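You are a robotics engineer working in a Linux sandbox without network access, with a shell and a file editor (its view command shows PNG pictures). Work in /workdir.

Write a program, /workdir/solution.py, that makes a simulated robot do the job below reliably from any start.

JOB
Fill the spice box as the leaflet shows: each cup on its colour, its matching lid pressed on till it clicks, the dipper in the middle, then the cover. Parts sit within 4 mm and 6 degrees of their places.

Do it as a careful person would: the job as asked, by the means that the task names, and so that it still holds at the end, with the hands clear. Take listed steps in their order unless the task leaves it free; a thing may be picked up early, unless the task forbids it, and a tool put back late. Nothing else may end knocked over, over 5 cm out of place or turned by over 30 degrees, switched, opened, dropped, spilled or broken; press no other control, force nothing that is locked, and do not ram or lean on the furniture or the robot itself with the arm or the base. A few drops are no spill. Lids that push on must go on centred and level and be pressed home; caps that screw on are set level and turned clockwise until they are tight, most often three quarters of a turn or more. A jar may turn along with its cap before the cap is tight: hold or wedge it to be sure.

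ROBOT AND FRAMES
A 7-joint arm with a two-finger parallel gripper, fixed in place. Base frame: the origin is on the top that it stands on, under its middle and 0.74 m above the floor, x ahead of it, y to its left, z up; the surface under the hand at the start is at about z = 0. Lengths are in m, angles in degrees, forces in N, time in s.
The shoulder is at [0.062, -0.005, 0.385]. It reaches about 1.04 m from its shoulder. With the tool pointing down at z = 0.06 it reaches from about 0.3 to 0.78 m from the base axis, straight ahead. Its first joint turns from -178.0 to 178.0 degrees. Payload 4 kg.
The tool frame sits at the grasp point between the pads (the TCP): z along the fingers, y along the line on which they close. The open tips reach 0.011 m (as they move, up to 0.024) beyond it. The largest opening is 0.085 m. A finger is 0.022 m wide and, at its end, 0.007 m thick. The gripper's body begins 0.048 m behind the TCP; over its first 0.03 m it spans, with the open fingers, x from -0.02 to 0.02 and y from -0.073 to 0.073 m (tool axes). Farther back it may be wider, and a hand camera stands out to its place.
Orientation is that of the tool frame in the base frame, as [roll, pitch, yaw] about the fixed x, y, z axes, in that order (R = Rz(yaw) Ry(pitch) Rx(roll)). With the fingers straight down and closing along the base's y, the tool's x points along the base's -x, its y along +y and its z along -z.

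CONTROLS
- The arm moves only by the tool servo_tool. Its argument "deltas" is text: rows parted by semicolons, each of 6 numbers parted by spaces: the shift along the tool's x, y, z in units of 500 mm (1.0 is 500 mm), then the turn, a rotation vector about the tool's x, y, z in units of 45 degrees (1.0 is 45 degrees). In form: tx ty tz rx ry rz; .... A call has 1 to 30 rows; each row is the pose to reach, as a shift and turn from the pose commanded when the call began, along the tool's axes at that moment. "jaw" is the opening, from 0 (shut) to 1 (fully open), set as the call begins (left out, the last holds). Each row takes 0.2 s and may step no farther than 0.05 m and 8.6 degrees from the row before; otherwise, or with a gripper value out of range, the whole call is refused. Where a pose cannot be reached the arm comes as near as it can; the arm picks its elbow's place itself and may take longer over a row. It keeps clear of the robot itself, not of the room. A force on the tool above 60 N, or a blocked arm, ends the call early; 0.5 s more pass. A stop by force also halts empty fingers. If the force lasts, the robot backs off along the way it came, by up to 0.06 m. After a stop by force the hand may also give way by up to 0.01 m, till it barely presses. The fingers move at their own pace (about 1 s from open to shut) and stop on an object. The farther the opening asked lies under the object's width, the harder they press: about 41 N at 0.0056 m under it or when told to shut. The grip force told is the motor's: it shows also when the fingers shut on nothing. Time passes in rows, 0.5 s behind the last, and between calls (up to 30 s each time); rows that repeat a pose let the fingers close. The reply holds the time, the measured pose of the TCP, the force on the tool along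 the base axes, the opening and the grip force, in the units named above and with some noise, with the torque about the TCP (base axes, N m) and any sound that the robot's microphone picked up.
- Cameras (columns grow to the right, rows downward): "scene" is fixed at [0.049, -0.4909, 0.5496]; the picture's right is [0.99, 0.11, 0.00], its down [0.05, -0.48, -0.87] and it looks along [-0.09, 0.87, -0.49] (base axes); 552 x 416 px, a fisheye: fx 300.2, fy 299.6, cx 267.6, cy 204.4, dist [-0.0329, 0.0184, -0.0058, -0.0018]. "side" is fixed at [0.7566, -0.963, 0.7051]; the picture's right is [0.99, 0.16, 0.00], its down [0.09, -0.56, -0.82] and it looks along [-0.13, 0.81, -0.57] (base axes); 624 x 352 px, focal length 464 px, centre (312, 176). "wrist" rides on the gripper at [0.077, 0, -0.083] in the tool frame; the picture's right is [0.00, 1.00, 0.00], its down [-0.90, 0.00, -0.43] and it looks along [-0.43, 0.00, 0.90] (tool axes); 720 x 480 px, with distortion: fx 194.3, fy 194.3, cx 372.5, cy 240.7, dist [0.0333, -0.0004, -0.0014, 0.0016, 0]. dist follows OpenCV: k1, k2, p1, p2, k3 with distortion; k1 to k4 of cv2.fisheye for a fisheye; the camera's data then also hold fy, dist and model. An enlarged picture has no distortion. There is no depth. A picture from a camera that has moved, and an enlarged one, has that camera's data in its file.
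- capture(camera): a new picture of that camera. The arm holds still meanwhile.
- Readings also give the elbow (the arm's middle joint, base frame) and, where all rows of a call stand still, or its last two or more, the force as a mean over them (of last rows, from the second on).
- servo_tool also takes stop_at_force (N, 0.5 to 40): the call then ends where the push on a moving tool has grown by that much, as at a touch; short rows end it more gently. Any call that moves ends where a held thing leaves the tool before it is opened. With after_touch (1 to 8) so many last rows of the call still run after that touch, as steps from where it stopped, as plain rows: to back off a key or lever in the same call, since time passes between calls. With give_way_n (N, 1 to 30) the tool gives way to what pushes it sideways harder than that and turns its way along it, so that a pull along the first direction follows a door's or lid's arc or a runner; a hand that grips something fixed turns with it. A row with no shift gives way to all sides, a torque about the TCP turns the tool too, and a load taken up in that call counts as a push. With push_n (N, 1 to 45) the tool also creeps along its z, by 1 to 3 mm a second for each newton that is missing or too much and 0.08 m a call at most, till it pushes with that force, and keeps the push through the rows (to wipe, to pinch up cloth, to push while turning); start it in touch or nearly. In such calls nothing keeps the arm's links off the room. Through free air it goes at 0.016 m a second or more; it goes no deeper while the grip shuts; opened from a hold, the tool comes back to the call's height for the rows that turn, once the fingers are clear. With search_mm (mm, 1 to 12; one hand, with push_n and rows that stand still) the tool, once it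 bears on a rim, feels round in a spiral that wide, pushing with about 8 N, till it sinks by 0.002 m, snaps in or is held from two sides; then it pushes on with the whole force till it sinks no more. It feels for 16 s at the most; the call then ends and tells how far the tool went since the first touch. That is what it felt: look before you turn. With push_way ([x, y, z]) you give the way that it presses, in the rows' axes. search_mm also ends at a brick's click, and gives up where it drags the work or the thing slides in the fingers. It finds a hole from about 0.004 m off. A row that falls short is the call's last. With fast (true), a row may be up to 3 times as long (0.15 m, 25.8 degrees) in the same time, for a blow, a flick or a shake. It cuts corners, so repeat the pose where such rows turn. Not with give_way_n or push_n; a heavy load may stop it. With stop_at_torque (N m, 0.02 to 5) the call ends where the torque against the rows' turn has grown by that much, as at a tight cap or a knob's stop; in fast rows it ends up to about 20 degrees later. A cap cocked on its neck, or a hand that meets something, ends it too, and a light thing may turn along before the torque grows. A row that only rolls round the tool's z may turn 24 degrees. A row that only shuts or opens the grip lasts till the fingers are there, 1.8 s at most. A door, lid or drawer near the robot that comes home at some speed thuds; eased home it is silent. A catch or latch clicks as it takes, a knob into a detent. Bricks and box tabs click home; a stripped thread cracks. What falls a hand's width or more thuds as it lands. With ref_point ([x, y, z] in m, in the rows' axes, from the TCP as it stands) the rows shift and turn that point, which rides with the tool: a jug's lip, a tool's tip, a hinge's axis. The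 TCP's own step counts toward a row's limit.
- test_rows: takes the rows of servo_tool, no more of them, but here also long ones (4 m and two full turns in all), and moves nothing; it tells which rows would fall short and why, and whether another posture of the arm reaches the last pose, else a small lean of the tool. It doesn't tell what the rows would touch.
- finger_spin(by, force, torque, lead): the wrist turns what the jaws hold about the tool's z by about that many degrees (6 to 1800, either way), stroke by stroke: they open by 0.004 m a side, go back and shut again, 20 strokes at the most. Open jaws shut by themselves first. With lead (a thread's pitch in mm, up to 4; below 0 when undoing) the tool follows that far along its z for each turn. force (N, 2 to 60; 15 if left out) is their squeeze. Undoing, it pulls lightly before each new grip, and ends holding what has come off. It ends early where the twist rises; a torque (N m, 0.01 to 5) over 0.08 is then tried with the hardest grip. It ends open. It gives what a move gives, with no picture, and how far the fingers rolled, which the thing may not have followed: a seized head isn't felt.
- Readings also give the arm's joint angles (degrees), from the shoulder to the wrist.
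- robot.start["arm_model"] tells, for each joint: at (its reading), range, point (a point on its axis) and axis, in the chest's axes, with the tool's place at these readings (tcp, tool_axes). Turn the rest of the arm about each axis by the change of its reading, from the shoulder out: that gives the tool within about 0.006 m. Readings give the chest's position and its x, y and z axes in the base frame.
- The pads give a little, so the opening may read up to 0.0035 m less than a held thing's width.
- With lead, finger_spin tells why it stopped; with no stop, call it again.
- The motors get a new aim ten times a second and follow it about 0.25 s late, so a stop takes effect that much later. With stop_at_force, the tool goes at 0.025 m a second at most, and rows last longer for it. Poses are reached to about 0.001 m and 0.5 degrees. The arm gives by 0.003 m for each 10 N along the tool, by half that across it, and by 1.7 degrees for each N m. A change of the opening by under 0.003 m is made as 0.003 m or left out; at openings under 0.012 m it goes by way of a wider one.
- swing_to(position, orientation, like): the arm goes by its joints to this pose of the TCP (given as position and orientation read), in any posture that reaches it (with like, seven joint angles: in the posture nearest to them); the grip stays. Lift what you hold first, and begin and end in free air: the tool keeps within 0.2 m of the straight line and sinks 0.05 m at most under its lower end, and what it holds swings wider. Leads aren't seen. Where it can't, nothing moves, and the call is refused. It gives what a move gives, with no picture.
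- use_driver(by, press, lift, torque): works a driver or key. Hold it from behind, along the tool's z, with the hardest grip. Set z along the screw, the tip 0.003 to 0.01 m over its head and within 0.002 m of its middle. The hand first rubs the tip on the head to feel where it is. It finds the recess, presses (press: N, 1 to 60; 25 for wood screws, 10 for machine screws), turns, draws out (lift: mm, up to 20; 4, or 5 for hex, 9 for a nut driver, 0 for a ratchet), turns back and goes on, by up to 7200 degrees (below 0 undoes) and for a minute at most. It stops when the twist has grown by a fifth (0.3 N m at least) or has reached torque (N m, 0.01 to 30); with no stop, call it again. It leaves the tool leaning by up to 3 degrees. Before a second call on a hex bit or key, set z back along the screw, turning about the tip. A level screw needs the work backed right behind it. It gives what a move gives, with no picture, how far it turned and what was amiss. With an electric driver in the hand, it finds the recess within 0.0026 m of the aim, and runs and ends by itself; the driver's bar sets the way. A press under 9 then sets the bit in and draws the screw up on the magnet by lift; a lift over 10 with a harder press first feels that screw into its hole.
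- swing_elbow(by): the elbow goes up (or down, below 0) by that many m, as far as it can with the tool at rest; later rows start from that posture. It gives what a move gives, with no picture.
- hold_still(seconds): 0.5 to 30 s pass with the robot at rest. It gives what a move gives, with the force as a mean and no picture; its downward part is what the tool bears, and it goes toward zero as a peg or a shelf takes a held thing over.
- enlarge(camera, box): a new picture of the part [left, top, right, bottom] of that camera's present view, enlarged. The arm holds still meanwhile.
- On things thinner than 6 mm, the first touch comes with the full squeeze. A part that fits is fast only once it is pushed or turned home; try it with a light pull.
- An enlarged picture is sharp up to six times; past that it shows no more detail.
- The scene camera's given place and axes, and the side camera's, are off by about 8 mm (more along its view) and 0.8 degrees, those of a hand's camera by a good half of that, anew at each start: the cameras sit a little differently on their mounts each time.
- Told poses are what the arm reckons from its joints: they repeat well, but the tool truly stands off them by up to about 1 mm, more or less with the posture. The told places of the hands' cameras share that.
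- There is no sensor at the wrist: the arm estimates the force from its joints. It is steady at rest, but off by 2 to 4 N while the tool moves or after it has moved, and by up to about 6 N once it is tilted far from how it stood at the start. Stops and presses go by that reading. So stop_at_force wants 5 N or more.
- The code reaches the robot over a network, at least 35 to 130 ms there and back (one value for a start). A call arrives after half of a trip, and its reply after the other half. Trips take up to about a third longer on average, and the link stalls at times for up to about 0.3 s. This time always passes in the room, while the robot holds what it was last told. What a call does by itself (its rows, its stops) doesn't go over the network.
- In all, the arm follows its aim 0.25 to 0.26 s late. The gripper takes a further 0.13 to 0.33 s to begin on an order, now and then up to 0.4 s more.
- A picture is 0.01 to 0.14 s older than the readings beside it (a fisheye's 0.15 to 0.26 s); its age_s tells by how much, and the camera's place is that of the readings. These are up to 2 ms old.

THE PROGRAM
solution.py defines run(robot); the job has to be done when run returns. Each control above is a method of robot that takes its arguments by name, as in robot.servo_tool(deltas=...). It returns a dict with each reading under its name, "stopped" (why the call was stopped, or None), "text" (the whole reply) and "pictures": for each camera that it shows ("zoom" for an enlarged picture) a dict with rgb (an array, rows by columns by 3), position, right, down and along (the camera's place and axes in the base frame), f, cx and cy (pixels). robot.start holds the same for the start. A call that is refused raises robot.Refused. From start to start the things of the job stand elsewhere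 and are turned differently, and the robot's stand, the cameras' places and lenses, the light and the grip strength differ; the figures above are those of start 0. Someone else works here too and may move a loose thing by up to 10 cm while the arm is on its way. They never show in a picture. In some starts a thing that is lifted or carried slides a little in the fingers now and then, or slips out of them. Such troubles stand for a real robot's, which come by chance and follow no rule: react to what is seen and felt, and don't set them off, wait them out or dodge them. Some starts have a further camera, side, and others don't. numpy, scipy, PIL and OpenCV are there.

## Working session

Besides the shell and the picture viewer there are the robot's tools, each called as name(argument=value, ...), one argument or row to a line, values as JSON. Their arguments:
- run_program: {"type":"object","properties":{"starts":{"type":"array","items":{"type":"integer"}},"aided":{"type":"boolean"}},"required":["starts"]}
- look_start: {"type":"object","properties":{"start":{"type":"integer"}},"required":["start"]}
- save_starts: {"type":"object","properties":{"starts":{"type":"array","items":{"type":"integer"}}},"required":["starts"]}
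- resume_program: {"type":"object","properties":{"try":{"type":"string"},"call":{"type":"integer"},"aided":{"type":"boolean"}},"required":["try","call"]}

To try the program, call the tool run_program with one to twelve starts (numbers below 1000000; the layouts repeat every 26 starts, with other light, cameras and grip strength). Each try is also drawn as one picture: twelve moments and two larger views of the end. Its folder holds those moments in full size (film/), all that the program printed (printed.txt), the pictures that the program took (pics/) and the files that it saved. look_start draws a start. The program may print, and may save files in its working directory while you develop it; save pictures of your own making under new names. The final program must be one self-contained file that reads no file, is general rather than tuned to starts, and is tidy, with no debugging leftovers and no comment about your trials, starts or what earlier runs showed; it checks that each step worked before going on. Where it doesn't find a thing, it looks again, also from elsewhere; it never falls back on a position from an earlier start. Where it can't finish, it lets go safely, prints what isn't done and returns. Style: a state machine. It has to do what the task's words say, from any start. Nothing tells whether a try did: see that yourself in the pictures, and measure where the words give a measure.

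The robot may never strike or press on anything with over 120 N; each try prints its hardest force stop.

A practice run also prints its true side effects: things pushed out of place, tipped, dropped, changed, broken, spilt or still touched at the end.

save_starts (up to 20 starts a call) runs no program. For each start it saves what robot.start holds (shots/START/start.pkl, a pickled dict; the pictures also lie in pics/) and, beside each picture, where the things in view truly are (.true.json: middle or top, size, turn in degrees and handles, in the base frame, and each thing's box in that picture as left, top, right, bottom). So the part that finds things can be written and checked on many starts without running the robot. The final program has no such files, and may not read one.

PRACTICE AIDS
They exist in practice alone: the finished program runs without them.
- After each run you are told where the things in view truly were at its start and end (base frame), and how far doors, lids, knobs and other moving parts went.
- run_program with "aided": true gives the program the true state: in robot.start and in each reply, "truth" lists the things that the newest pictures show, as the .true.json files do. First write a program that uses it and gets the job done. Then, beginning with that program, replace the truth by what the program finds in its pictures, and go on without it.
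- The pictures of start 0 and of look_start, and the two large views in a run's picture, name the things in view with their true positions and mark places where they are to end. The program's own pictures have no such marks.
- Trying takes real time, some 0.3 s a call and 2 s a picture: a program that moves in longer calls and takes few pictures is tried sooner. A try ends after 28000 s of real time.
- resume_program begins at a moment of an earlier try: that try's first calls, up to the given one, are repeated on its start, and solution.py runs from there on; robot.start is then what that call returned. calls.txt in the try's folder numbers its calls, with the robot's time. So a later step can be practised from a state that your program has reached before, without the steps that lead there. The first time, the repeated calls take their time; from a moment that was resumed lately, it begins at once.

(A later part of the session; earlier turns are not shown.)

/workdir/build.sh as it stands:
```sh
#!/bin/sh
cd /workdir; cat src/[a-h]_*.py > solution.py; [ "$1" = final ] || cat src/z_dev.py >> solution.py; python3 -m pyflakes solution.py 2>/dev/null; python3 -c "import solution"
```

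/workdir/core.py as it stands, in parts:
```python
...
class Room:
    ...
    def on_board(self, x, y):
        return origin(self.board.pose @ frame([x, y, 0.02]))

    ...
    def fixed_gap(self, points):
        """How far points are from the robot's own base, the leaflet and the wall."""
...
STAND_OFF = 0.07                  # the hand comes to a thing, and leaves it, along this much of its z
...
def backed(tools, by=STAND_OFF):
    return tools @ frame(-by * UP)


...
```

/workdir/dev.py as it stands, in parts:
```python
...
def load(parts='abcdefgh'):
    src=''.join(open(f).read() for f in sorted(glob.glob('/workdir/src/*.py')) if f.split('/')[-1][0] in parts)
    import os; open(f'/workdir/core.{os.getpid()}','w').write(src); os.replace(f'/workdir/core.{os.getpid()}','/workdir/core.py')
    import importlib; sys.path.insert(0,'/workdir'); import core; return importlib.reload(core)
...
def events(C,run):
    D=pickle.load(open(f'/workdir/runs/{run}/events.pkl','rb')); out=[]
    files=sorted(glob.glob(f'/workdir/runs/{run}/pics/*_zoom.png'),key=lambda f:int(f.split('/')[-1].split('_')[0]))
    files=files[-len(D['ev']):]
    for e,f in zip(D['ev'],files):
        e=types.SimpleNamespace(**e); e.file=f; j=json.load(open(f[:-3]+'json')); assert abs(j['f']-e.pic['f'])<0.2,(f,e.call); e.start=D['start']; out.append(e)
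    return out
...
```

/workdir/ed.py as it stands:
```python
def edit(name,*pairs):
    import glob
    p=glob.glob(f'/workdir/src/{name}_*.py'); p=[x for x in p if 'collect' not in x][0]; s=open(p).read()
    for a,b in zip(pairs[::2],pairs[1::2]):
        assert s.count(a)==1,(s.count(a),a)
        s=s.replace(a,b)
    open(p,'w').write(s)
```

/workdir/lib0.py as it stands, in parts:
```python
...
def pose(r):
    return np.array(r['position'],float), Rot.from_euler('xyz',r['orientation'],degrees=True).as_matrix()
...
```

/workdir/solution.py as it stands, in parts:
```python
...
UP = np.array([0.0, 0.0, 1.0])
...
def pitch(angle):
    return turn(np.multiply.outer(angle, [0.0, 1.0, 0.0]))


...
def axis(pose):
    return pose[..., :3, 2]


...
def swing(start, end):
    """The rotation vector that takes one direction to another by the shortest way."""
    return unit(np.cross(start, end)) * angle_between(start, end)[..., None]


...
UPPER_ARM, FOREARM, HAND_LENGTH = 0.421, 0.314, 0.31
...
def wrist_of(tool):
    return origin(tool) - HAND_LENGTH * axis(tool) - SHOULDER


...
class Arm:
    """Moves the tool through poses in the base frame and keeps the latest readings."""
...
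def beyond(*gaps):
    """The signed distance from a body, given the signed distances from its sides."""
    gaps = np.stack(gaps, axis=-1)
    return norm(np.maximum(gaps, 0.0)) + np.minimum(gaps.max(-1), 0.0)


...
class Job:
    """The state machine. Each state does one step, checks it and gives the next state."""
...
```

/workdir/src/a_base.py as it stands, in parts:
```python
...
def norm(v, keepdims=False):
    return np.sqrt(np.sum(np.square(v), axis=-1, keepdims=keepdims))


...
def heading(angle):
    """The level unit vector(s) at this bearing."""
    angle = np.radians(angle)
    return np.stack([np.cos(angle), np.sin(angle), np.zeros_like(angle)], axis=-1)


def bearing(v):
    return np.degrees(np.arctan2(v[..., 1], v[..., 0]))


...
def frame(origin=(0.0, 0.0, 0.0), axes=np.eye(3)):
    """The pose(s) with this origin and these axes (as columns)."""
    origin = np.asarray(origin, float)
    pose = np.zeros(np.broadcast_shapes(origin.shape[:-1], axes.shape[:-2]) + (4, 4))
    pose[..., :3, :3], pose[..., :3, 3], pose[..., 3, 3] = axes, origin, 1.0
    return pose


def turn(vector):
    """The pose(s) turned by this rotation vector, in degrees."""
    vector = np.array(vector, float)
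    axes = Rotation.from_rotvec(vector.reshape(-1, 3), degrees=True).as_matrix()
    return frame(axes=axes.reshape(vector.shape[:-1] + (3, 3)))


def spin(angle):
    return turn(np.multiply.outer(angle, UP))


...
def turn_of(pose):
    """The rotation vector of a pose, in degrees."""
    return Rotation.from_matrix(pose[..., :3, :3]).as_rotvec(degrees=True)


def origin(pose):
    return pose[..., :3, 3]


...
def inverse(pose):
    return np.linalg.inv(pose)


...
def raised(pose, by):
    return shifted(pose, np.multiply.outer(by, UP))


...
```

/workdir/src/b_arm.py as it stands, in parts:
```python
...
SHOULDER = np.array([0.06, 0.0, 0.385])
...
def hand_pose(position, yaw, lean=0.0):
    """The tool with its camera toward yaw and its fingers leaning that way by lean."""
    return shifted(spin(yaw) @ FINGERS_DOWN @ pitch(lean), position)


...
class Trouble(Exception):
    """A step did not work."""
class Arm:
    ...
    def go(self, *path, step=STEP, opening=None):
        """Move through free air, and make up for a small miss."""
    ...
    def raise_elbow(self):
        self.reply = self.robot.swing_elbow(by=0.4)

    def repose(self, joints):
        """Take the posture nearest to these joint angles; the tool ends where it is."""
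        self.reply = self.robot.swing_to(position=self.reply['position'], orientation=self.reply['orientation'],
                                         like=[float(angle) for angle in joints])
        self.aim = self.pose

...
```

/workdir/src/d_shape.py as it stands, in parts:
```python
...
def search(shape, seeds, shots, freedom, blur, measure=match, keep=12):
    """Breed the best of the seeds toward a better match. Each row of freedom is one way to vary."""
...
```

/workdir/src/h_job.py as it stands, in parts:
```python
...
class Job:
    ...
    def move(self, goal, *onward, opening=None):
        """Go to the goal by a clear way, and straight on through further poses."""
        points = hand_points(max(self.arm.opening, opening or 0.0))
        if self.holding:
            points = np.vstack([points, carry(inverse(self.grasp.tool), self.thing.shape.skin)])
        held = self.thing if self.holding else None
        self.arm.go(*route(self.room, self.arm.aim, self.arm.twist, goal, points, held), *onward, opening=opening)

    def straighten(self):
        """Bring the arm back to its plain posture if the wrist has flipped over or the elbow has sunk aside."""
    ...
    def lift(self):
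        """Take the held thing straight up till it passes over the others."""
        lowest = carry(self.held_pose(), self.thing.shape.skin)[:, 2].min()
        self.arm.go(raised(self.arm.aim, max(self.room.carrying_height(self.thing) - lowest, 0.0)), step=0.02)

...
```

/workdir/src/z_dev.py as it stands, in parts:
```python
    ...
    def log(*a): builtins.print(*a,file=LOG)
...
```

```bash
cd /workdir; f() { awk -v a=$2 -v b=$3 '/^#[0-9]+ /{s=$4" "$5" "$6} /J#/{n=$1; sub("J#","",n); if(n+0>=a&&n+0<=b) print s, $0}' runs/$1/log.txt | sed 's/  */ /g; s/out of reach, approached as far as the arm can/OUT/; s/(1 is at the shoulder)//' | cut -c1-210; echo; }; f 024_start47 219 246; f 016_start6 211 236; f 019_start14 478 497; grep -B4 "out of reach" runs/019_start20/log.txt | grep "J#" | sed 's/  */ /g; s/out of reach, approached as far as the arm can/OUT/; s/(1 is at the shoulder)//' | cut -c1-200| head -12;  grep -B4 "out of reach" runs/019_start22/log.txt runs/024_start31/log.txt runs/019_start9/log.txt -h| grep "J#" | grep -v swing_elbow | sed 's/  */ /g; s/out of reach, approached as far as the arm can/OUT/; s/(1 is at the shoulder)//' | cut -c1-200| head -40
```

```text
RELEASE [dipper] J#219 [30.3, 60.8, 14.3, 63.9, -18.7, 68.2, -15.5] elbow 0.59 twist -27
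APPROACH [dipper] J#220 [18.9, 47.1, -5.7, 91.9, 2.0, 38.4, 48.1] elbow 0.67 twist -26
APPROACH [dipper] J#222 [13.8, 48.2, -17.9, 124.9, -20.8, -24.5, 30.4] elbow 0.67 twist 50
APPROACH [dipper] J#223 [41.1, 67.5, -22.1, 125.4, -56.3, -77.1, 2.7] elbow 0.55 twist 4
GRIP [dipper] J#225 [37.7, 68.7, -20.2, 121.0, -53.2, -72.1, 5.8] elbow 0.54 twist -62
GRIP [dipper] J#226 [35.2, 71.3, -18.7, 116.7, -49.9, -70.0, 7.6] elbow 0.52 twist -57
GRIP [dipper] J#227 [35.2, 71.3, -18.7, 116.7, -49.9, -70.0, 7.6] elbow 0.52 twist -54
CARRY_OVER [dipper] J#228 [34.2, 57.0, -21.2, 121.9, -57.2, -64.8, 14.9] elbow 0.62 twist -54
CARRY_OVER [dipper] J#229 [-17.4, 75.1, -60.2, 71.9, -151.1, -78.3, 112.1] elbow 0.50 twist -54
ALIGN [dipper] J#231 [-12.9, 85.0, -58.9, 62.6, -146.1, -82.9, 122.0] elbow 0.43 twist -41
SET_DOWN [dipper] J#232 [-12.2, 86.2, -57.3, 61.6, -146.3, -82.1, 123.5] elbow 0.42 twist -33
RELEASE [dipper] J#233 [-12.2, 86.1, -57.3, 61.6, -146.3, -82.1, 123.5] elbow 0.42 twist -33
RELEASE [dipper] J#234 [-11.1, 83.5, -59.2, 51.7, -147.7, -92.5, 126.5] elbow 0.44 twist -33
APPROACH [dipper] J#235 [-98.4, 8.9, -120.1, 118.0, -141.0, -13.7, 55.3] elbow 0.80 twist -31
APPROACH [dipper] J#236 swing_to [-1.3, -5.6, -16.0, 118.9, -14.5, 11.7, -75.6] elbow 0.80 twist -90
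APPROACH [dipper] J#237 [9.4, 42.9, -19.5, 138.6, -29.3, -25.4, 31.6] elbow 0.70 twist -90
APPROACH [dipper] J#239 [43.2, 51.1, 49.4, 99.3, -56.7, 62.2, -38.4] elbow 0.65 twist -0
GRIP [dipper] J#241 [43.1, 54.5, 47.3, 100.8, -61.2, 58.8, -35.1] elbow 0.62 twist -83
GRIP [dipper] J#242 [42.4, 57.8, 44.4, 101.0, -64.7, 55.5, -33.2] elbow 0.60 twist -84
GRIP [dipper] J#243 [42.4, 57.8, 44.4, 101.0, -64.7, 55.5, -33.2] elbow 0.60 twist -85
CARRY_OVER [dipper] J#244 [46.0, 48.8, 51.1, 99.3, -55.2, 63.7, -41.1] elbow 0.66 twist -85
CARRY_OVER [dipper] J#245 [35.8, 35.1, 50.0, 127.9, -43.7, 49.4, 7.5] elbow 0.73 twist -85
CARRY_OVER [dipper] J#246 [34.5, 33.4, 49.7, 131.0, -42.4, 47.0, 11.8] elbow 0.73 twist -39

APPROACH [dipper] J#211 [24.9, 48.7, 10.1, 88.6, -16.9, 42.8, 79.5] elbow 0.66 twist 155
APPROACH [dipper] J#213 [27.9, 70.9, -35.4, 126.0, -54.2, -85.4, 12.3] elbow 0.53 twist 66
APPROACH [dipper] J#215 [26.3, 49.1, -0.5, 97.6, -6.6, 31.7, 71.3] elbow 0.66 twist -60
APPROACH [dipper] J#216 [77.2, 60.6, 48.1, 122.8, 34.7, -16.6, 84.2] elbow 0.59 twist 66
GRIP [dipper] J#218 [15.7, 48.0, -9.8, 107.2, -15.4, 15.9, 64.0] elbow 0.67 twist 131
GRIP [dipper] J#219 [28.1, 72.7, -30.4, 121.7, -51.2, -81.7, 11.9] elbow 0.51 twist 49
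GRIP [dipper] J#220 [25.8, 75.1, -28.7, 117.4, -47.6, -79.1, 14.2] elbow 0.50 twist -57
GRIP [dipper] J#221 [25.7, 75.1, -28.5, 117.7, -47.0, -79.0, 14.1] elbow 0.50 twist -53
CARRY_OVER [dipper] J#222 [24.1, 61.0, -32.8, 122.6, -55.8, -74.3, 20.4] elbow 0.59 twist -53
CARRY_OVER [dipper] J#223 [-12.2, 79.0, -64.4, 63.3, -145.4, -88.5, 117.4] elbow 0.47 twist -53
ALIGN [dipper] J#225 [-9.9, 86.3, -62.2, 59.4, -141.3, -86.4, 121.7] elbow 0.42 twist -34
SET_DOWN [dipper] J#226 [-9.7, 87.7, -61.8, 58.8, -140.6, -85.6, 122.3] elbow 0.41 twist -32
RELEASE [dipper] J#227 [-9.7, 87.7, -61.8, 58.8, -140.6, -85.6, 122.3] elbow 0.41 twist -32
RELEASE [dipper] J#228 [-8.0, 84.8, -63.5, 48.5, -142.2, -95.7, 125.9] elbow 0.43 twist -32
APPROACH [dipper] J#229 [-95.2, 9.1, -118.5, 118.1, -142.6, -13.2, 57.2] elbow 0.80 twist -31
APPROACH [dipper] J#230 [-96.1, 8.8, -119.9, 118.0, -141.9, -13.6, 56.3] elbow 0.80 twist -89
APPROACH [dipper] J#231 swing_to [-3.4, -5.5, -20.2, 118.5, -14.9, 12.2, -75.7] elbow 0.80 twist -90
APPROACH [dipper] J#232 [30.9, 42.6, 10.3, 104.6, -11.3, 35.9, 10.7] elbow 0.69 twist -90
APPROACH [dipper] J#233 [30.4, 42.3, 9.8, 105.1, -11.7, 35.4, 11.1] elbow 0.69 twist 0
APPROACH [dipper] J#235 [38.8, 43.1, 30.7, 102.7, -38.1, 46.3, -52.1] elbow 0.69 twist 0

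SEEK [red lid] J#478 [69.0, 36.3, 44.2, 88.9, -15.0, 73.8, 53.0] elbow 0.72 twist 98
SEEK [red lid] J#480 swing_elbow [59.4, 33.1, 27.6, 88.5, -5.9, 72.2, 44.2] elbow 0.74 twist 34 OUT: row 1
SEEK [red lid] J#481 [-25.0, 48.8, 12.2, 133.0, -116.4, 48.5, 175.3] elbow 0.66 twist 34
SEEK [red lid] J#483 [21.3, 11.3, 8.7, 117.9, -47.4, 33.6, 23.3] elbow 0.80 twist 61
SEEK [red lid] J#484 [38.8, -5.5, -23.0, 118.7, -18.0, 12.0, -72.2] elbow 0.80 twist -14
SEEK [red lid] J#485 swing_to [51.6, -5.5, -11.5, 118.9, -9.9, 11.6, -79.9] elbow 0.80 twist -90
SEEK [red lid] J#486 [26.0, 39.0, -4.4, 89.4, -14.5, 51.2, -86.8] elbow 0.71 twist -90
SEEK [red lid] J#488 [-13.4, 52.0, 28.4, 133.4, 66.3, -60.5, -10.9] elbow 0.64 twist -95
SEEK [red lid] J#490 [48.4, 20.2, 28.6, 105.7, 154.3, -55.6, -92.1] elbow 0.78 twist 61
SEEK [red lid] J#491 [83.2, 20.9, 24.3, 97.4, 175.5, -64.5, -102.9] elbow 0.78 twist 68 OUT: row 11 (row 11: the arm would meet the robot's body; short by 0.017 m and 4.0 degrees)
SEEK [red lid] J#492 [83.1, 20.9, 24.3, 97.4, 175.4, -64.5, -102.9] elbow 0.78 twist 70 OUT: row 1 (row 1: the arm would meet the robot's body; short by 0.024 m and 7.0 degrees)
SEEK [red lid] J#493 [83.1, 20.9, 24.3, 97.4, 175.4, -64.5, -102.9] elbow 0.78 twist 70 OUT: row 1 (row 1: the arm would meet the robot's body; short by 0.024 m and 7.0 degrees)
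SEEK [red lid] J#494 [83.1, 20.9, 24.3, 97.4, 175.4, -64.5, -102.9] elbow 0.78 twist 70 OUT: row 1 (row 1: the arm would meet the robot's body; short by 0.024 m and 7.0 degrees)
SEEK [red lid] J#495 [83.1, 20.9, 24.3, 97.4, 175.4, -64.5, -102.9] elbow 0.78 twist 70 OUT: row 1 (row 1: the arm would meet the robot's body; short by 0.024 m and 7.0 degrees)
SEEK [red lid] J#496 [83.1, 20.9, 24.3, 97.4, 175.4, -64.5, -102.9] elbow 0.78 twist 70 OUT: row 1 (row 1: the arm would meet the robot's body; short by 0.024 m and 7.0 degrees)
SEEK [red lid] J#497 [83.1, 20.9, 24.3, 97.4, 175.4, -64.5, -102.9] elbow 0.78 twist 70 OUT: row 1 (row 1: the arm would meet the robot's body; short by 0.024 m and 7.0 degrees)

 J#3 [41.6, 0.7, 15.7, 119.3, -1.2, 45.1, 1.9] elbow 0.81 twist -0
 J#5 [11.8, 0.0, 39.7, 119.9, -0.4, 45.2, 1.0] elbow 0.81 twist 0
 J#7 [-16.9, -1.3, 64.1, 120.3, 0.7, 45.3, 0.7] elbow 0.81 twist -0
 J#9 swing_elbow [-16.8, -1.2, 64.1, 120.3, 0.8, 45.2, 0.6] elbow 0.81 twist 0 OUT: row 1
 J#19 [16.3, 25.0, 34.8, 131.3, -27.5, 39.0, 2.5] elbow 0.77 twist 34
 J#21 [37.0, 28.9, 58.6, 135.9, -47.3, 37.1, -69.2] elbow 0.75 twist -27
 J#23 swing_elbow [16.1, 21.5, 28.6, 135.3, -27.0, 27.1, -92.6] elbow 0.78 twist -121 OUT: row 1
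 J#63 swing_elbow [-39.2, 33.8, -2.8, 134.8, -22.6, 26.5, 160.2] elbow 0.73 twist 139 OUT: row 1
 J#115 [48.1, 17.6, 55.1, 121.4, -13.2, 62.8, 18.1] elbow 0.78 twist -5
 J#117 swing_elbow [41.7, 15.8, 46.2, 121.2, -10.6, 62.0, 14.1] elbow 0.79 twist -1 OUT: row 1
 J#134 [14.9, 33.1, 26.7, 125.4, -42.6, 40.6, -21.2] elbow 0.74 twist -62
 J#136 [-18.2, 22.8, 43.8, 112.0, -19.7, 66.9, 0.6] elbow 0.77 twist -62
 J#236 [-11.8, 49.3, -15.2, 78.7, 24.7, 64.7, 37.1] elbow 0.66 twist 42
 J#238 [-22.9, 9.6, -42.7, 128.2, 29.8, 43.4, 88.6] elbow 0.80 twist 53
 J#247 [-17.1, 10.6, -13.5, 124.0, 4.6, 59.7, 3.9] elbow 0.80 twist 15
 J#249 [37.1, 16.3, -50.2, 138.8, 17.9, 46.5, -12.2] elbow 0.79 twist 8
 J#252 [58.1, 20.4, -40.3, 137.1, 20.8, 49.5, -9.4] elbow 0.78 twist 10
 J#259 [-18.3, 35.7, 37.9, 89.1, -32.0, 75.1, -31.8] elbow 0.72 twist 34
 J#260 [-21.1, 49.2, 54.3, 101.6, -65.2, 53.7, -93.2] elbow 0.66 twist -55
 J#270 [-7.2, 45.4, -39.9, 106.3, 34.4, 57.0, -20.3] elbow 0.68 twist -84
 J#272 [-17.9, 44.8, -41.8, 93.4, 33.8, 69.3, -3.1] elbow 0.69 twist 12
 J#427 [2.6, 38.1, 8.1, 105.8, -17.3, 17.9, 15.5] elbow 0.71 twist 0
 J#428 [-23.7, 17.8, 24.2, 129.2, -14.7, 30.8, 15.0] elbow 0.78 twist -1
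 J#429 [-56.7, 20.3, 49.5, 117.0, -13.9, 64.6, 19.1] elbow 0.78 twist -1
 J#479 [-47.7, 43.1, 22.6, 97.5, -27.8, 57.3, -15.5] elbow 0.69 twist -39
 J#481 [-31.1, 19.6, 48.6, 117.5, -37.2, 50.3, -86.2] elbow 0.78 twist -38
 J#484 [-51.5, 47.6, 16.4, 89.7, -27.4, 56.6, -32.1] elbow 0.67 twist -119
 J#486 [32.9, 54.6, 45.6, 117.2, -5.0, 22.3, -91.0] elbow 0.63 twist -52
 J#521 [-87.9, 49.1, -12.7, 110.0, 34.0, -10.5, -7.0] elbow 0.66 twist 25
 J#523 [-76.9, 55.0, -48.6, 94.1, 62.4, 63.0, 49.8] elbow 0.63 twist 25
 J#529 [-60.4, 44.1, 9.8, 87.4, -13.7, 62.6, -15.7] elbow 0.69 twist -124
 J#531 [-96.0, 59.1, -44.8, 108.9, 19.2, 12.9, 58.5] elbow 0.61 twist -26
 J#534 [-29.8, 43.1, 34.3, 98.5, -12.3, 48.9, 79.9] elbow 0.69 twist 72
 J#536 [-56.2, 44.6, 48.7, 78.4, -21.4, 79.2, 57.2] elbow 0.68 twist 66
 J#539 [-78.9, 44.8, 41.7, 103.5, -40.1, 61.5, -2.5] elbow 0.68 twist 35
 J#562 [-67.8, 39.8, -3.5, 130.7, -3.9, -24.7, 5.2] elbow 0.71 twist -0
 J#564 [-101.1, 13.2, -41.0, 123.9, 24.7, 56.3, 41.9] elbow 0.80 twist 0
 J#600 [-106.5, 40.6, 24.3, 105.6, -33.4, 51.9, -22.4] elbow 0.70 twist -51
 J#602 [-29.1, 30.0, -5.2, 112.5, -8.2, 48.8, -33.2] elbow 0.75 twist -51
 J#603 [38.1, 25.4, -37.4, 117.9, 8.9, 53.6, -41.3] elbow 0.77 twist -38
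 J#604 [69.6, 25.1, -53.9, 119.8, 14.4, 58.0, -43.3] elbow 0.77 twist -27 OUT: row 8 (row 8: the arm would meet the robot's body; short by 0.022 m and 5.0 degrees)
 J#613 [-49.6, 31.6, -28.5, 107.0, 38.2, 39.7, 112.0] elbow 0.74 twist 144
 J#615 [-100.7, 49.1, -46.4, 131.4, -25.1, -9.5, 85.9] elbow 0.66 twist 144
 J#618 [-27.4, 30.2, -73.9, 120.2, 30.1, 69.4, -19.4] elbow 0.75 twist 57
 J#626 [-48.2, 47.5, 30.9, 92.0, -32.9, 62.9, -9.2] elbow 0.67 twist 65
 J#627 [-48.3, 54.2, 48.5, 88.9, -61.9, 58.2, -85.4] elbow 0.63 twist -35
 J#634 [-36.3, 45.4, -40.1, 74.6, 35.4, 82.8, 25.9] elbow 0.68 twist -34
 J#635 [-43.2, 47.7, -57.9, 82.9, 55.7, 70.8, 92.4] elbow 0.67 twist 48
 J#651 [-10.0, 30.9, 24.8, 105.9, -25.9, 59.4, -25.9] elbow 0.74 twist -63
 J#652 [-57.4, 33.2, 43.7, 100.6, -30.8, 70.9, -13.0] elbow 0.73 twist -48
 J#653 [-100.8, 54.3, 45.3, 55.5, -39.7, 95.3, -17.1] elbow 0.63 twist -40
 J#671 [-5.6, 34.1, -25.3, 101.7, 23.6, 61.8, 14.8] elbow 0.74 twist 51
```

```bash
cd /workdir; cat > p2.py <<'E'
from ed import edit
edit('h','''        joints = self.arm.joints
        if abs(joints[4]) > 110:            # flipping back moves the hand least where it is in line with the forearm
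            side = 0.0 if self.room.board.pose is None else bearing(self.room.on_board(-0.25, 0.0) - SHOULDER)
            twist = np.copysign(90.0, joints[4])
            self.move(hand_pose(0.5 * heading(side) + [SHOULDER[0], 0.0, 0.5], side, 55) @ spin(-twist))
            self.arm.repose([side, 10, 0, 100, 0, 10, twist])
        elif abs(joints[2]) > 40:
            self.arm.raise_elbow()
''','''        arm, room = self.arm, self.room
        if arm.flipped:                     # flipping back moves the hand least where it is in line with the forearm
            side = 0.0 if room.board.pose is None else bearing(room.on_board(-0.25, 0.0) - SHOULDER)
            twist = np.copysign(90.0, arm.joints[4])
            with suppress(Trouble):
                self.move(hand_pose(0.5 * heading(side) + [SHOULDER[0], 0.0, 0.5], side, 55) @ spin(-twist))
            if arm.pose[2, 3] < 0.3 or room.fixed_gap(origin(arm.pose)[None])[0] < 0.2:
                raise Trouble('there is no room to turn the wrist back')
            arm.repose([side, 10, 0, 100, 0, 10, twist])
        elif abs(arm.joints[2]) > 40:
            arm.raise_elbow()
''',
'''lowest, 0.0)), step=0.02)
''','''lowest, 0.0)), step=0.02)
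        self.straighten()
''',
'''            self.lift()
            self.straighten()
''','''            self.lift()
''',
'''        self.arm.go(backed(self.arm.aim), step=0.02)
''','''        try:
            self.arm.go(backed(self.arm.aim), step=0.02)
        except Trouble:                     # the way it came is open in any case
            self.arm.go(raised(self.arm.aim, STAND_OFF), step=0.02)
''')
edit('b','''    @property
    def twist(self):''','''    @property
    def flipped(self):
        """Whether the wrist is turned over, so that its joints are apt to run into their ends."""
        joints = self.joints
        return abs(joints[4]) + 0.4 * abs(joints[2]) * (joints[5] < 0) > 110

    @property
    def twist(self):''')
E
python3 p2.py; ./build.sh; grep -n "def lift" -A6 src/h_job.py
```

```text
77:    def lift(self):
78-        """Take the held thing straight up till it passes over the others."""
79-        lowest = carry(self.held_pose(), self.thing.shape.skin)[:, 2].min()
80-        self.arm.go(raised(self.arm.aim, max(self.room.carrying_height(self.thing) - lowest, 0.0)), step=0.02)
81-        self.straighten()
82-
83-    def hover(self):
```

resume_program(
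  try="024_start45",
  call=117,
  aided=true,
)

```text
start 45: the program ran to its end; ended at 423 s after 63 calls; force stops 0; side effects: none; picture: runs/028_start45/film.png
truly, at the start (base frame, m): spice box middle [0.302, 0.283, 0.024], turned -90.0 degrees; chilli cup middle [0.347, 0.64, 0.033], turned -168.0 degrees; turmeric cup middle [0.302, 0.453, 0.033], turned 90.0 degrees; pepper cup middle [0.394, 0.453, 0.033], turned 90.0 degrees; cardamom cup middle [0.436, 0.744, 0.033], turned -70.0 degrees; salt cup middle [0.394, 0.54, 0.033], turned 90.0 degrees; brass dipper middle [0.284, 0.632, 0.042], turned 31.0 degrees; spice box cover middle [0.302, 0.028, 0.062], turned 90.0 degrees; red knobbed lid middle [0.21, 0.54, 0.025], turned 90.0 degrees; yellow knobbed lid middle [0.288, 0.792, 0.013], turned -10.0 degrees; black knobbed lid middle [0.148, 0.642, 0.021], turned -66.0 degrees; green knobbed lid middle [0.302, 0.54, 0.025], turned 90.0 degrees; white knobbed lid middle [0.148, 0.34, 0.021], turned 169.0 degrees; spice box leaflet middle [0.579, 0.367, 0.133], turned -89.0 degrees; pale work board middle [0.302, 0.328, 0.006], turned -90.0 degrees
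truly, at the end (base frame, m): spice box middle [0.302, 0.283, 0.024], turned -90.0 degrees; chilli cup middle [0.364, 0.283, 0.045], turned -98.0 degrees; turmeric cup middle [0.322, 0.225, 0.045], turned 58.0 degrees; pepper cup middle [0.394, 0.453, 0.033], turned 90.0 degrees; cardamom cup middle [0.436, 0.744, 0.033], turned -70.0 degrees; salt cup middle [0.299, 0.489, 0.033], turned 49.0 degrees; brass dipper middle [0.284, 0.632, 0.042], turned 31.0 degrees; spice box cover middle [0.302, 0.028, 0.062], turned 90.0 degrees; red knobbed lid middle [0.21, 0.54, 0.025], turned 90.0 degrees; yellow knobbed lid middle [0.288, 0.792, 0.013], turned -10.0 degrees; black knobbed lid middle [0.148, 0.642, 0.021], turned -66.0 degrees; green knobbed lid middle [0.302, 0.541, 0.025], turned 90.0 degrees; white knobbed lid middle [0.148, 0.34, 0.021], turned 169.0 degrees; pale work board middle [0.302, 0.328, 0.006], turned -90.0 degrees; spice box leaflet middle [0.579, 0.367, 0.133], turned -89.0 degrees
truly, parts that move: light switch rocker turns from -7 (shut) to 7 (open) degrees: 7 at the start, 7 to 7 on the way, 7 at the end
white cup: it found no way there; nothing moved
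white cup: it found no way there; nothing moved
white cup: it found no way there; nothing moved
white cup: it found no way there; nothing moved
white cup: it found no way there; nothing moved
white cup: it found no way there; nothing moved
white cup: it found no way there; nothing moved
white cup: it found no way there; nothing moved
white cup: it found no way there; nothing moved
white cup: it found no way there; nothing moved
white cup: it found no way there; nothing moved
Not done: white cup, green cup, black cup, yellow lid, red lid, white lid, green lid, black lid, dipper, cover.
real 320s calls 51 pics 6 elbow 0.39 mem 404
```

```bash
cd /workdir; cut -c1-260 runs/028_start45/log.txt | sed 's/  */ /g' | sed -n '34,80p'; python3 - <<'E'
import pickle
D=pickle.load(open('/workdir/runs/028_start45/events.pkl','rb'))
print(D['start']['arm_model'])
E
```

```text
 #15 [285.3 432.6 47.2] F [-0.4, -0.4, 1.1] op 68.5 0.0 8.0
 J#15 [90.2, 63.0, 2.4, 103.7, -107.3, -44.4, 41.3] elbow 0.58 twist -74
 #16 [285.2 432.5 47.1] F [-0.5, -0.7, 1.2] op 49.6 32.3 
 J#16 [90.2, 63.0, 2.4, 103.7, -107.3, -44.4, 41.3] elbow 0.58 twist -71
#16 93s t=358 CARRY_OVER [white cup]
 J#17 [88.1, 52.5, -0.8, 106.3, -112.1, -49.4, 50.2] elbow 0.64 twist -71
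 J#18 [-27.2, 17.5, -109.7, 118.1, -111.7, -24.4, 28.6] elbow 0.79 twist -71
 !! Refused('it found no way there; nothing moved')
PRINT white cup: it found no way there; nothing moved
#18 117s t=365 RECOVER [white cup]
 J#19 [-27.1, 17.5, -109.6, 118.1, -111.8, -24.5, 28.6] elbow 0.79 twist -90
 J#20 [-27.1, 17.5, -109.6, 118.1, -111.8, -24.5, 28.6] elbow 0.79 twist -90
 !! Refused('it found no way there; nothing moved')
PRINT white cup: it found no way there; nothing moved
#20 124s t=367 RECOVER [white cup]
 J#21 [-27.1, 17.5, -109.6, 118.1, -111.8, -24.5, 28.6] elbow 0.79 twist -90
 J#22 [-27.1, 17.5, -109.6, 118.1, -111.8, -24.5, 28.6] elbow 0.79 twist -90
 !! Refused('it found no way there; nothing moved')
PRINT white cup: it found no way there; nothing moved
#22 131s t=370 RECOVER [white cup]
 J#23 [-27.1, 17.5, -109.6, 118.1, -111.8, -24.5, 28.6] elbow 0.79 twist -90
 J#24 [-27.1, 17.7, -109.8, 117.9, -111.9, -24.7, 28.7] elbow 0.79 twist -90
 !! Refused('it found no way there; nothing moved')
PRINT white cup: it found no way there; nothing moved
#24 138s t=372 RECOVER [white cup]
 J#25 [-27.1, 17.6, -109.8, 118.0, -111.9, -24.7, 28.7] elbow 0.79 twist -90
 J#26 [-26.1, 18.0, -109.1, 117.5, -112.7, -25.2, 29.4] elbow 0.79 twist -90
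 !! Refused('it found no way there; nothing moved')
PRINT white cup: it found no way there; nothing moved
#26 146s t=374 RECOVER [white cup]
 J#27 [-26.1, 18.0, -109.1, 117.5, -112.7, -25.2, 29.4] elbow 0.79 twist -90
 J#28 [-26.9, 17.6, -109.6, 118.0, -111.9, -24.7, 28.8] elbow 0.79 twist -90
 !! Refused('it found no way there; nothing moved')
PRINT white cup: it found no way there; nothing moved
#28 153s t=376 RECOVER [white cup]
 J#29 [-26.9, 17.6, -109.6, 118.0, -111.9, -24.7, 28.8] elbow 0.79 twist -90
 J#30 [-26.9, 17.6, -109.6, 118.0, -111.9, -24.7, 28.8] elbow 0.79 twist -90
 !! Refused('it found no way there; nothing moved')
PRINT white cup: it found no way there; nothing moved
#30 161s t=378 RECOVER [white cup]
 J#31 [-26.9, 17.6, -109.6, 118.0, -111.9, -24.7, 28.8] elbow 0.79 twist -90
 J#32 [-26.9, 17.6, -109.6, 118.0, -111.9, -24.7, 28.8] elbow 0.79 twist -90
 !! Refused('it found no way there; nothing moved')
PRINT white cup: it found no way there; nothing moved
#32 169s t=381 RECOVER [white cup]
 J#33 [-26.9, 17.6, -109.6, 118.0, -111.9, -24.7, 28.8] elbow 0.79 twist -90
 J#34 [-26.9, 17.6, -109.6, 118.0, -111.9, -24.7, 28.8] elbow 0.79 twist -90
{'at': [21.24, 37.91, -19.09, 79.48, 12.78, 64.77, 138.03], 'range': [[-175.0, 175.0], [-126.0, 126.0], [-175.0, 175.0], [2.0, 145.0], [-175.0, 175.0], [-117.0, 117.0], [-175.0, 175.0]], 'point': [[0.06, 0.0, -0.1283], [0.0619, -0.005, 0.0], [0.1847, 0.0359, 0.166], [0.3015, 0.0877, 0.3333], [0.4377, 0.219, 0.2456], [0.5087, 0.2833, 0.2004], [0.5084, 0.2835, 0.0329]], 'axis': [[0.0, 0.0, 1.0], [-0.3623, 0.9321, 0.0], [-0.5727, -0.2226, -0.7889], [-0.5828, 0.7874, 0.2009], [-0.6714, -0.6059, 0.4269], [-0.6697, 0.7427, 0.0009], [0.001, -0.0002, 1.0]], 'slides': [False, False, False, False, False, False, False], 'tcp':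 [0.5083, 0.2836, -0.1091], 'tool_axes': [[-1.0, -0.0012, 0.001], [-0.0012, 1.0, 0.0002], [-0.001, 0.0002, -1.0]]}
```

```bash
cd /workdir; cat > t63.py <<'E'
from dev import *
C=load(); from core import *
import re
M=pickle.load(open('/workdir/runs/028_start45/events.pkl','rb'))['start']['arm_model']
def fk(j):
    T=np.eye(4)
    for a,p,ax,at in zip(j,M['point'],M['axis'],M['at']):
        T=T@frame(p)@turn(np.array(ax)*(a-at))@frame(-np.array(p))
    return frame([0,0,0.3847])@T@frame(M['tcp'],np.array(M['tool_axes']).T)
def ik(pose,like):
    f=lambda j:(lambda d:np.hstack([origin(d)*1000,turn_of(d)*10,0.01*(j-like)]))(inverse(pose)@fk(j))
    return least_squares(f,np.array(like,float)).x
def dev(j0,j1):
    P=np.array([origin(fk(j0+(j1-j0)*t)) for t in np.linspace(0,1,25)]); a,b=P[0],P[-1]
    t=np.clip((P-a)@(b-a)/max((b-a)@(b-a),1e-9),0,1)
    return round(float(norm(P-a-np.outer(t,b-a)).max()),2),round(float(min(a[2],b[2])-P[:,2].min()),3)
cases=[]
for f in sorted(glob.glob('runs/0[12]*/log.txt')):
    prev=None
    for l in open(f):
        m=re.search(r'J#(\d+) (\w*) *(\[.*?\])',l)
        if m:
            j=np.array(eval(m.group(3)))
            if m.group(2)=='swing_to': cases.append(('ok',prev))
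            prev=j
cases+=[('refused',np.array([-27.1, 17.5, -109.6, 118.1, -111.8, -24.5, 28.6])),('stuck',np.array([83.2, 20.9, 24.3, 97.4, 175.5, -64.5, -102.9]))]
for k,j in cases[::2]+cases[-2:]:
    p=fk(j); side=bearing(origin(p)-SHOULDER); tw=np.copysign(90,j[4])
    a=dev(j,ik(p,[side,10,0,100,0,10,tw])); out=[]
    for reach,z,lean,t in((0.42,0.35,25,0),(0.42,0.35,25,tw),(0.45,0.35,35,0)):
        g=hand_pose(reach*heading(side)+[0.06,0,z],side,lean)@spin(-t); j1=ik(g,[side,0,0,120,0,35,t]); out.append(dev(j,j1))
    print(k,j,origin(p).round(2),a,out)
print(j1.round())
E
OMP_NUM_THREADS=1 python3 t63.py
```

```text
ok [ -49.4    9.3 -119.3  118.1 -140.1  -14.1   54.3] [0.27 0.45 0.5 ] (0.05, 0.003) [(0.09, 0.0), (0.09, 0.0), (0.05, 0.0)]
ok [ -96.1    8.8 -119.9  118.  -141.9  -13.6   56.3] [0.53 0.16 0.5 ] (0.04, 0.003) [(0.08, 0.0), (0.08, 0.0), (0.05, 0.0)]
ok [ -49.2    9.3 -118.6  118.  -140.3  -14.    54.9] [0.28 0.45 0.5 ] (0.05, 0.004) [(0.09, 0.0), (0.09, 0.0), (0.05, 0.0)]
ok [ 38.8  -5.5 -23.  118.7 -18.   12.  -72.2] [0.27 0.45 0.5 ] (0.0, 0.0) [(0.01, 0.0), (0.01, 0.0), (0.01, 0.0)]
ok [102.5  32.6 123.1 120.7  99.7 -51.4 -16.6] [0.53 0.16 0.5 ] (0.13, 0.02) [(0.16, 0.001), (0.16, 0.001), (0.13, 0.0)]
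ok [103.2  32.7 123.1 120.4 100.2 -51.3 -17.3] [0.53 0.17 0.5 ] (0.13, 0.021) [(0.16, 0.001), (0.16, 0.001), (0.13, 0.0)]
ok [ -96.2    8.9 -120.2  118.2 -141.1  -13.5   55.6] [0.53 0.17 0.5 ] (0.04, 0.004) [(0.08, 0.0), (0.08, 0.0), (0.05, 0.0)]
ok [  -3.5   -7.1   24.1  119.8 -160.2  -12.2   71.4] [ 0.49 -0.25  0.5 ] (0.06, 0.0) [(0.08, 0.0), (0.08, 0.0), (0.04, 0.0)]
ok [103.8  33.6 123.2 120.4  99.8 -52.5 -17.3] [0.53 0.18 0.5 ] (0.13, 0.022) [(0.16, 0.001), (0.16, 0.001), (0.14, 0.0)]
ok [103.3  33.5 123.8 121.1  99.2 -51.6 -16.8] [0.53 0.16 0.5 ] (0.13, 0.029) [(0.16, 0.001), (0.16, 0.001), (0.13, 0.0)]
ok [103.   32.2 123.2 120.9  99.9 -50.3 -16.6] [0.53 0.16 0.5 ] (0.13, 0.023) [(0.16, 0.001), (0.16, 0.001), (0.13, 0.0)]
ok [103.7  31.2 122.4 120.2 101.5 -48.9 -18. ] [0.53 0.16 0.5 ] (0.12, 0.02) [(0.16, 0.0), (0.16, 0.0), (0.13, 0.0)]
ok [ -16.5   26.5 -109.7  117.5   78.6   37.2   20.9] [0.26 0.46 0.5 ] (0.13, 0.127) [(0.03, 0.031), (0.03, 0.031), (0.05, 0.037)]
ok [-101.     8.6 -121.   118.  -141.6  -13.9   55.4] [0.54 0.13 0.5 ] (0.05, 0.002) [(0.08, 0.0), (0.08, 0.0), (0.05, 0.0)]
stuck [  83.2   20.9   24.3   97.4  175.5  -64.5 -102.9] [0.25 0.37 0.33] (0.48, 0.0) [(0.25, 0.001), (0.25, 0.001), (0.22, 0.002)]
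refused [ -27.1   17.5 -109.6  118.1 -111.8  -24.5   28.6] [0.26 0.46 0.5 ] (0.07, 0.01) [(0.1, 0.0), (0.1, 0.0), (0.07, 0.0)]
stuck [  83.2   20.9   24.3   97.4  175.5  -64.5 -102.9] [0.25 0.37 0.33] (0.48, 0.0) [(0.25, 0.001), (0.25, 0.001), (0.22, 0.002)]
[ 62.   4.  -0. 126.  -1.  15.   1.]
```

```bash
cd /workdir; sed -n '130,142p' runs/028_start45/calls.txt; cat src/[a-b]_*.py > solution.py; cat >> solution.py <<'E'
def run(robot):
    arm=Arm(robot); np.set_printoptions(precision=2,suppress=True)
    p=arm.pose; side=float(bearing(origin(p)-SHOULDER)); j=list(arm.joints); print(j,origin(p),arm.opening,side)
    def attempt(name,pose,like):
        kw=dict(position=[float(x) for x in origin(pose)],orientation=[float(x) for x in Rotation.from_matrix(pose[:3,:3]).as_euler('xyz',degrees=True)])
        if like is not None: kw['like']=[float(x) for x in like]
        try: r=robot.swing_to(**kw)
        except robot.Refused as e: print(name,'REFUSED',e); return False
        arm.reply=r; arm.aim=arm.pose; print(name,'OK',r['joint angles'],r['opening'],r['text'][:300].replace('\n',' | ')); return True
    low=lambda r,z,l,t:hand_pose(r*heading(side)+[0.06,0,z],side,l)@spin(-t)
    tests=[('inplace',p,[side,10,0,100,0,10,-90]),('inplace0',p,[side,-5,0,119,0,12,-90]),('low',low(.45,.35,35,0),[side,4,0,126,0,15,0]),('low-90',low(.45,.35,35,-90),[side,4,0,126,0,15,-90]),
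       ('down',low(.42,.35,10,0),[side,4,0,120,0,45,0]),('wrist',p,j[:4]+[j[4]+180,-j[5],j[6]-180]),('elbow',p,[side,-5,0,119,-175,-12,90]),('none',low(.45,.35,35,0),None)]
    for t in tests:
        if attempt(*t): attempt('  back',p,j)
E
```

```text
130 350.2 s enlarge
131 353.4 s servo_tool
132 356.0 s servo_tool
133 357.9 s servo_tool
134 359.6 s servo_tool
135 365.1 s servo_tool
136 366.2 s servo_tool
137 367.3 s servo_tool
138 368.6 s servo_tool
139 369.6 s servo_tool
140 370.8 s servo_tool
141 371.8 s servo_tool
142 373.0 s servo_tool
```

resume_program(
  try="028_start45",
  call=135,
)

```text
start 45: the program ran to its end; ended at 366 s after 8 calls; force stops 0; side effects: sb cup salt is still touched; picture: runs/029_start45/film.png
truly, at the start (base frame, m): spice box middle [0.302, 0.283, 0.024], turned -90.0 degrees; chilli cup middle [0.347, 0.64, 0.033], turned -168.0 degrees; turmeric cup middle [0.302, 0.453, 0.033], turned 90.0 degrees; pepper cup middle [0.394, 0.453, 0.033], turned 90.0 degrees; cardamom cup middle [0.436, 0.744, 0.033], turned -70.0 degrees; salt cup middle [0.394, 0.54, 0.033], turned 90.0 degrees; brass dipper middle [0.284, 0.632, 0.042], turned 31.0 degrees; spice box cover middle [0.302, 0.028, 0.062], turned 90.0 degrees; red knobbed lid middle [0.21, 0.54, 0.025], turned 90.0 degrees; yellow knobbed lid middle [0.288, 0.792, 0.013], turned -10.0 degrees; black knobbed lid middle [0.148, 0.642, 0.021], turned -66.0 degrees; green knobbed lid middle [0.302, 0.54, 0.025], turned 90.0 degrees; white knobbed lid middle [0.148, 0.34, 0.021], turned 169.0 degrees; spice box leaflet middle [0.579, 0.367, 0.133], turned -89.0 degrees; pale work board middle [0.302, 0.328, 0.006], turned -90.0 degrees
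truly, at the end (base frame, m): spice box middle [0.302, 0.283, 0.024], turned -90.0 degrees; chilli cup middle [0.364, 0.283, 0.045], turned -98.0 degrees; turmeric cup middle [0.322, 0.225, 0.045], turned 58.0 degrees; pepper cup middle [0.394, 0.453, 0.033], turned 90.0 degrees; cardamom cup middle [0.436, 0.744, 0.033], turned -70.0 degrees; salt cup middle [0.268, 0.473, 0.487], turned 38.0 degrees; brass dipper middle [0.284, 0.632, 0.042], turned 31.0 degrees; spice box cover middle [0.302, 0.028, 0.062], turned 90.0 degrees; red knobbed lid middle [0.21, 0.54, 0.025], turned 90.0 degrees; yellow knobbed lid middle [0.288, 0.792, 0.013], turned -10.0 degrees; black knobbed lid middle [0.148, 0.642, 0.021], turned -66.0 degrees; green knobbed lid middle [0.302, 0.54, 0.025], turned 90.0 degrees; white knobbed lid middle [0.148, 0.34, 0.021], turned 169.0 degrees
truly, parts that move: light switch rocker turns from -7 (shut) to 7 (open) degrees: 7 at the start, 7 to 7 on the way, 7 at the end
[-27.2, 17.5, -109.7, 118.1, -111.7, -24.4, 28.6] [0.25 0.46 0.5 ] 0.0496 67.04678283349214
inplace REFUSED it found no way there; nothing moved
inplace0 REFUSED it found no way there; nothing moved
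low REFUSED it found no way there; nothing moved
low-90 REFUSED it found no way there; nothing moved
down REFUSED it found no way there; nothing moved
wrist REFUSED it found no way there; nothing moved
elbow REFUSED it found no way there; nothing moved
none REFUSED it found no way there; nothing moved
```

```bash
cd /workdir; cat > p3.py <<'E'
from ed import edit
edit('h','''        arm, room = self.arm, self.room
        if arm.flipped:                     # flipping back moves the hand least where it is in line with the forearm
            side = 0.0 if room.board.pose is None else bearing(room.on_board(-0.25, 0.0) - SHOULDER)
            twist = np.copysign(90.0, arm.joints[4])
            with suppress(Trouble):
                self.move(hand_pose(0.5 * heading(side) + [SHOULDER[0], 0.0, 0.5], side, 55) @ spin(-twist))
            if arm.pose[2, 3] < 0.3 or room.fixed_gap(origin(arm.pose)[None])[0] < 0.2:
                raise Trouble('there is no room to turn the wrist back')
            arm.repose([side, 10, 0, 100, 0, 10, twist])
        elif abs(arm.joints[2]) > 40:
            arm.raise_elbow()
''','''        arm, room = self.arm, self.room
        if arm.flipped:
            side = 0.0 if room.board.pose is None else bearing(room.on_board(-0.25, 0.0) - SHOULDER)
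            self.move(*arm.unwinding(side))
            if arm.joints[5] < 0:
                arm.bend_over()
        if abs(arm.joints[2]) > 40:
            arm.raise_elbow()
''')
edit('b','''    def repose(self, joints):
        """Take the posture nearest to these joint angles; the tool ends where it is."""
        self.reply = self.robot.swing_to(position=self.reply['position'], orientation=self.reply['orientation'],
                                         like=[float(angle) for angle in joints])
        self.aim = self.pose
''','''    def unwinding(self, side):
        """Poses, high up toward this bearing, that lead the hand round the forearm till the fifth joint is at 0."""
        in_line = hand_pose(SHOULDER + 0.27 * heading(side) + 0.21 * UP, side, 45)
        roll, bend = np.copysign(np.linspace(90, 0, 7), self.joints[4]), np.copysign(32.0, self.joints[5])
        return in_line @ spin(-roll) @ pitch(-bend) @ frame(HAND_LENGTH * UP)

    def bend_over(self):
        """Swing the hand about the wrist, through the line of the forearm and as far beyond."""
        wrist = wrist_of(self.aim) + SHOULDER
        way = swing(axis(self.aim), wrist - self.reply['elbow'])
        self.go(*frame(wrist) @ turn(np.outer(np.linspace(0.25, 2, 8), way)) @ frame(-wrist) @ self.aim)
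''')
E
python3 p3.py; cat src/[a-h]_*.py > solution.py; cat >> solution.py <<'E'
def run(robot):
    import pickle
    np.set_printoptions(precision=2,suppress=True)
    D=pickle.load(open('/workdir/runs/028_start45/events.pkl','rb')); e=D['ev'][-1]; own=robot.start
    class R:
        Refused=robot.Refused; start=D['start']
        def __getattr__(s,k): return getattr(robot,k)
    job=Job(R()); arm=job.arm; arm.reply=own; arm.aim=arm.pose
    for t in [job.room.box,job.room.board,job.room.leaflet]+job.room.parts: t.pose,t.placed=e['poses'][t.name]
    J=lambda:[round(x) for x in arm.joints]
    def fix(tag):
        a=J(); f=arm.flipped
        try: job.straighten(); print(tag,a,f,'->',J(),arm.flipped)
        except Exception as x: print(tag,a,f,'TROUBLE',x,J()); 
    fix('start')
    rnd=np.random.default_rng(1)
    for k in range(12):
        side=rnd.uniform(20,90); sg=(-1)**k
        try:
            line=hand_pose(SHOULDER+0.27*heading(side)+0.21*UP,side,45); H=frame(HAND_LENGTH*UP)
            job.move(line@pitch(-25)@H); arm.raise_elbow()
            if k%6<4: arm.bend_over(); b=-32
            else: b=32
            rolls=sg*np.linspace(0,130,9); arm.go(*line@spin(-rolls)@pitch(-b)@spin(rolls*0.7)@H)
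            if b<0: job.move(hand_pose(rnd.uniform(.35,.55)*heading(side+rnd.uniform(-25,25))+[0.06,0,rnd.uniform(.2,.25)],side+rnd.uniform(-70,70),rnd.uniform(-35,35)))
        except Trouble as x: print('  setup',x,arm.reply['text'].splitlines()[-1][:150])
        fix(k)
        if arm.flipped: fix('again')
E
```

```text
(no output)
```

resume_program(
  try="028_start45",
  call=135,
)

```text
start 45: the program ran to its end; ended at 608 s after 96 calls; force stops 0; side effects: sb cup salt is still touched; picture: runs/030_start45/film.png
truly, at the start (base frame, m): spice box middle [0.302, 0.283, 0.024], turned -90.0 degrees; chilli cup middle [0.347, 0.64, 0.033], turned -168.0 degrees; turmeric cup middle [0.302, 0.453, 0.033], turned 90.0 degrees; pepper cup middle [0.394, 0.453, 0.033], turned 90.0 degrees; cardamom cup middle [0.436, 0.744, 0.033], turned -70.0 degrees; salt cup middle [0.394, 0.54, 0.033], turned 90.0 degrees; brass dipper middle [0.284, 0.632, 0.042], turned 31.0 degrees; spice box cover middle [0.302, 0.028, 0.062], turned 90.0 degrees; red knobbed lid middle [0.21, 0.54, 0.025], turned 90.0 degrees; yellow knobbed lid middle [0.288, 0.792, 0.013], turned -10.0 degrees; black knobbed lid middle [0.148, 0.642, 0.021], turned -66.0 degrees; green knobbed lid middle [0.302, 0.54, 0.025], turned 90.0 degrees; white knobbed lid middle [0.148, 0.34, 0.021], turned 169.0 degrees; spice box leaflet middle [0.579, 0.367, 0.133], turned -89.0 degrees; pale work board middle [0.302, 0.328, 0.006], turned -90.0 degrees
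truly, at the end (base frame, m): spice box middle [0.302, 0.283, 0.024], turned -90.0 degrees; chilli cup middle [0.364, 0.283, 0.045], turned -98.0 degrees; turmeric cup middle [0.322, 0.225, 0.045], turned 58.0 degrees; pepper cup middle [0.394, 0.453, 0.033], turned 90.0 degrees; cardamom cup middle [0.436, 0.744, 0.033], turned -70.0 degrees; salt cup middle [0.138, 0.347, 0.277], turned 164.0 degrees; brass dipper middle [0.284, 0.632, 0.042], turned 31.0 degrees; spice box cover middle [0.302, 0.028, 0.062], turned 90.0 degrees; red knobbed lid middle [0.21, 0.54, 0.025], turned 90.0 degrees; yellow knobbed lid middle [0.288, 0.792, 0.013], turned -10.0 degrees; black knobbed lid middle [0.148, 0.642, 0.021], turned -66.0 degrees; green knobbed lid middle [0.302, 0.54, 0.025], turned 90.0 degrees; white knobbed lid middle [0.148, 0.34, 0.021], turned 169.0 degrees; pale work board middle [0.302, 0.328, 0.006], turned -90.0 degrees
truly, parts that move: light switch rocker turns from -7 (shut) to 7 (open) degrees: 7 at the start, 7 to 7 on the way, 7 at the end
rue TROUBLE the arm fell short of its goal [108, 82, 143, 121, 73, -118, -82]
  setup the arm fell short of its goal chest axes: [[1.0, 0.0, 0.0], [0.0, 1.0, 0.0], [0.0, 0.0, 1.0]]
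1 [109, 82, 143, 121, 73, -118, -82] True TROUBLE the arm fell short of its goal [106, 85, 147, 121, 89, -86, -152]
again [106, 85, 147, 121, 89, -86, -152] True TROUBLE the arm fell short of its goal [109, 76, 144, 121, 83, -117, -87]
2 [68, 72, 96, 89, -60, 99, 79] False -> [37, 38, 14, 88, -3, 66, 31] False
3 [46, 50, -44, 88, -154, -75, 146] True -> [28, 8, -42, 126, -2, 28, 4] False
4 [25, 6, -15, 126, 125, 31, -84] True -> [36, 7, -34, 126, 8, 36, -8] False
5 [29, 9, -48, 126, -133, 24, 97] True -> [7, 50, -104, 126, 59, -61, -61] False
  setup the arm fell short of its goal chest axes: [[1.0, 0.0, 0.0], [0.0, 1.0, 0.0], [0.0, 0.0, 1.0]]
6 [-139, -4, -174, 127, 176, 29, -172] True TROUBLE the arm fell short of its goal [-121, -8, -176, 117, 152, 19, -176]
again [-121, -8, -176, 117, 152, 19, -176] True TROUBLE the arm fell short of its goal [-105, -7, -156, 112, 143, 3, -160]
  setup the arm fell short of its goal chest axes: [[1.0, 0.0, 0.0], [0.0, 1.0, 0.0], [0.0, 0.0, 1.0]]
7 [-87, -7, -132, 125, 163, -29, -159] True -> [-89, -6, -148, 126, 15, 29, -14] False
  setup the arm fell short of its goal chest axes: [[1.0, 0.0, 0.0], [0.0, 1.0, 0.0], [0.0, 0.0, 1.0]]
8 [-78, -7, -166, 124, 142, -34, -109] True -> [-89, -6, -148, 126, 14, 30, -13] False
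  setup the arm fell short of its goal chest axes: [[1.0, 0.0, 0.0], [0.0, 1.0, 0.0], [0.0, 0.0, 1.0]]
9 [-107, -8, -175, 127, -175, -20, 172] True TROUBLE the arm fell short of its goal [-108, -7, -175, 126, -176, -15, 161]
again [-108, -7, -175, 126, -176, -15, 161] True TROUBLE the arm fell short of its goal [-90, -5, -150, 127, 22, -29, -20]
  setup the arm fell short of its goal chest axes: [[1.0, 0.0, 0.0], [0.0, 1.0, 0.0], [0.0, 0.0, 1.0]]
10 [-57, -8, -132, 126, 175, -35, -167] True TROUBLE the arm fell short of its goal [-57, -8, -132, 126, 175, -35, -167]
again [-57, -8, -132, 126, 175, -35, -167] True TROUBLE the arm fell short of its goal [-57, -8, -132, 126, 175, -35, -167]
  setup the arm fell short of its goal chest axes: [[1.0, 0.0, 0.0], [0.0, 1.0, 0.0], [0.0, 0.0, 1.0]]
11 [-58, -8, -130, 126, 174, -35, -166] True TROUBLE the arm fell short of its goal [-58, -8, -130, 126, 174, -35, -166]
again [-58, -8, -130, 126, 174, -35, -166] True TROUBLE the arm fell short of its goal [-58, -8, -130, 126, 174, -35, -166]
```

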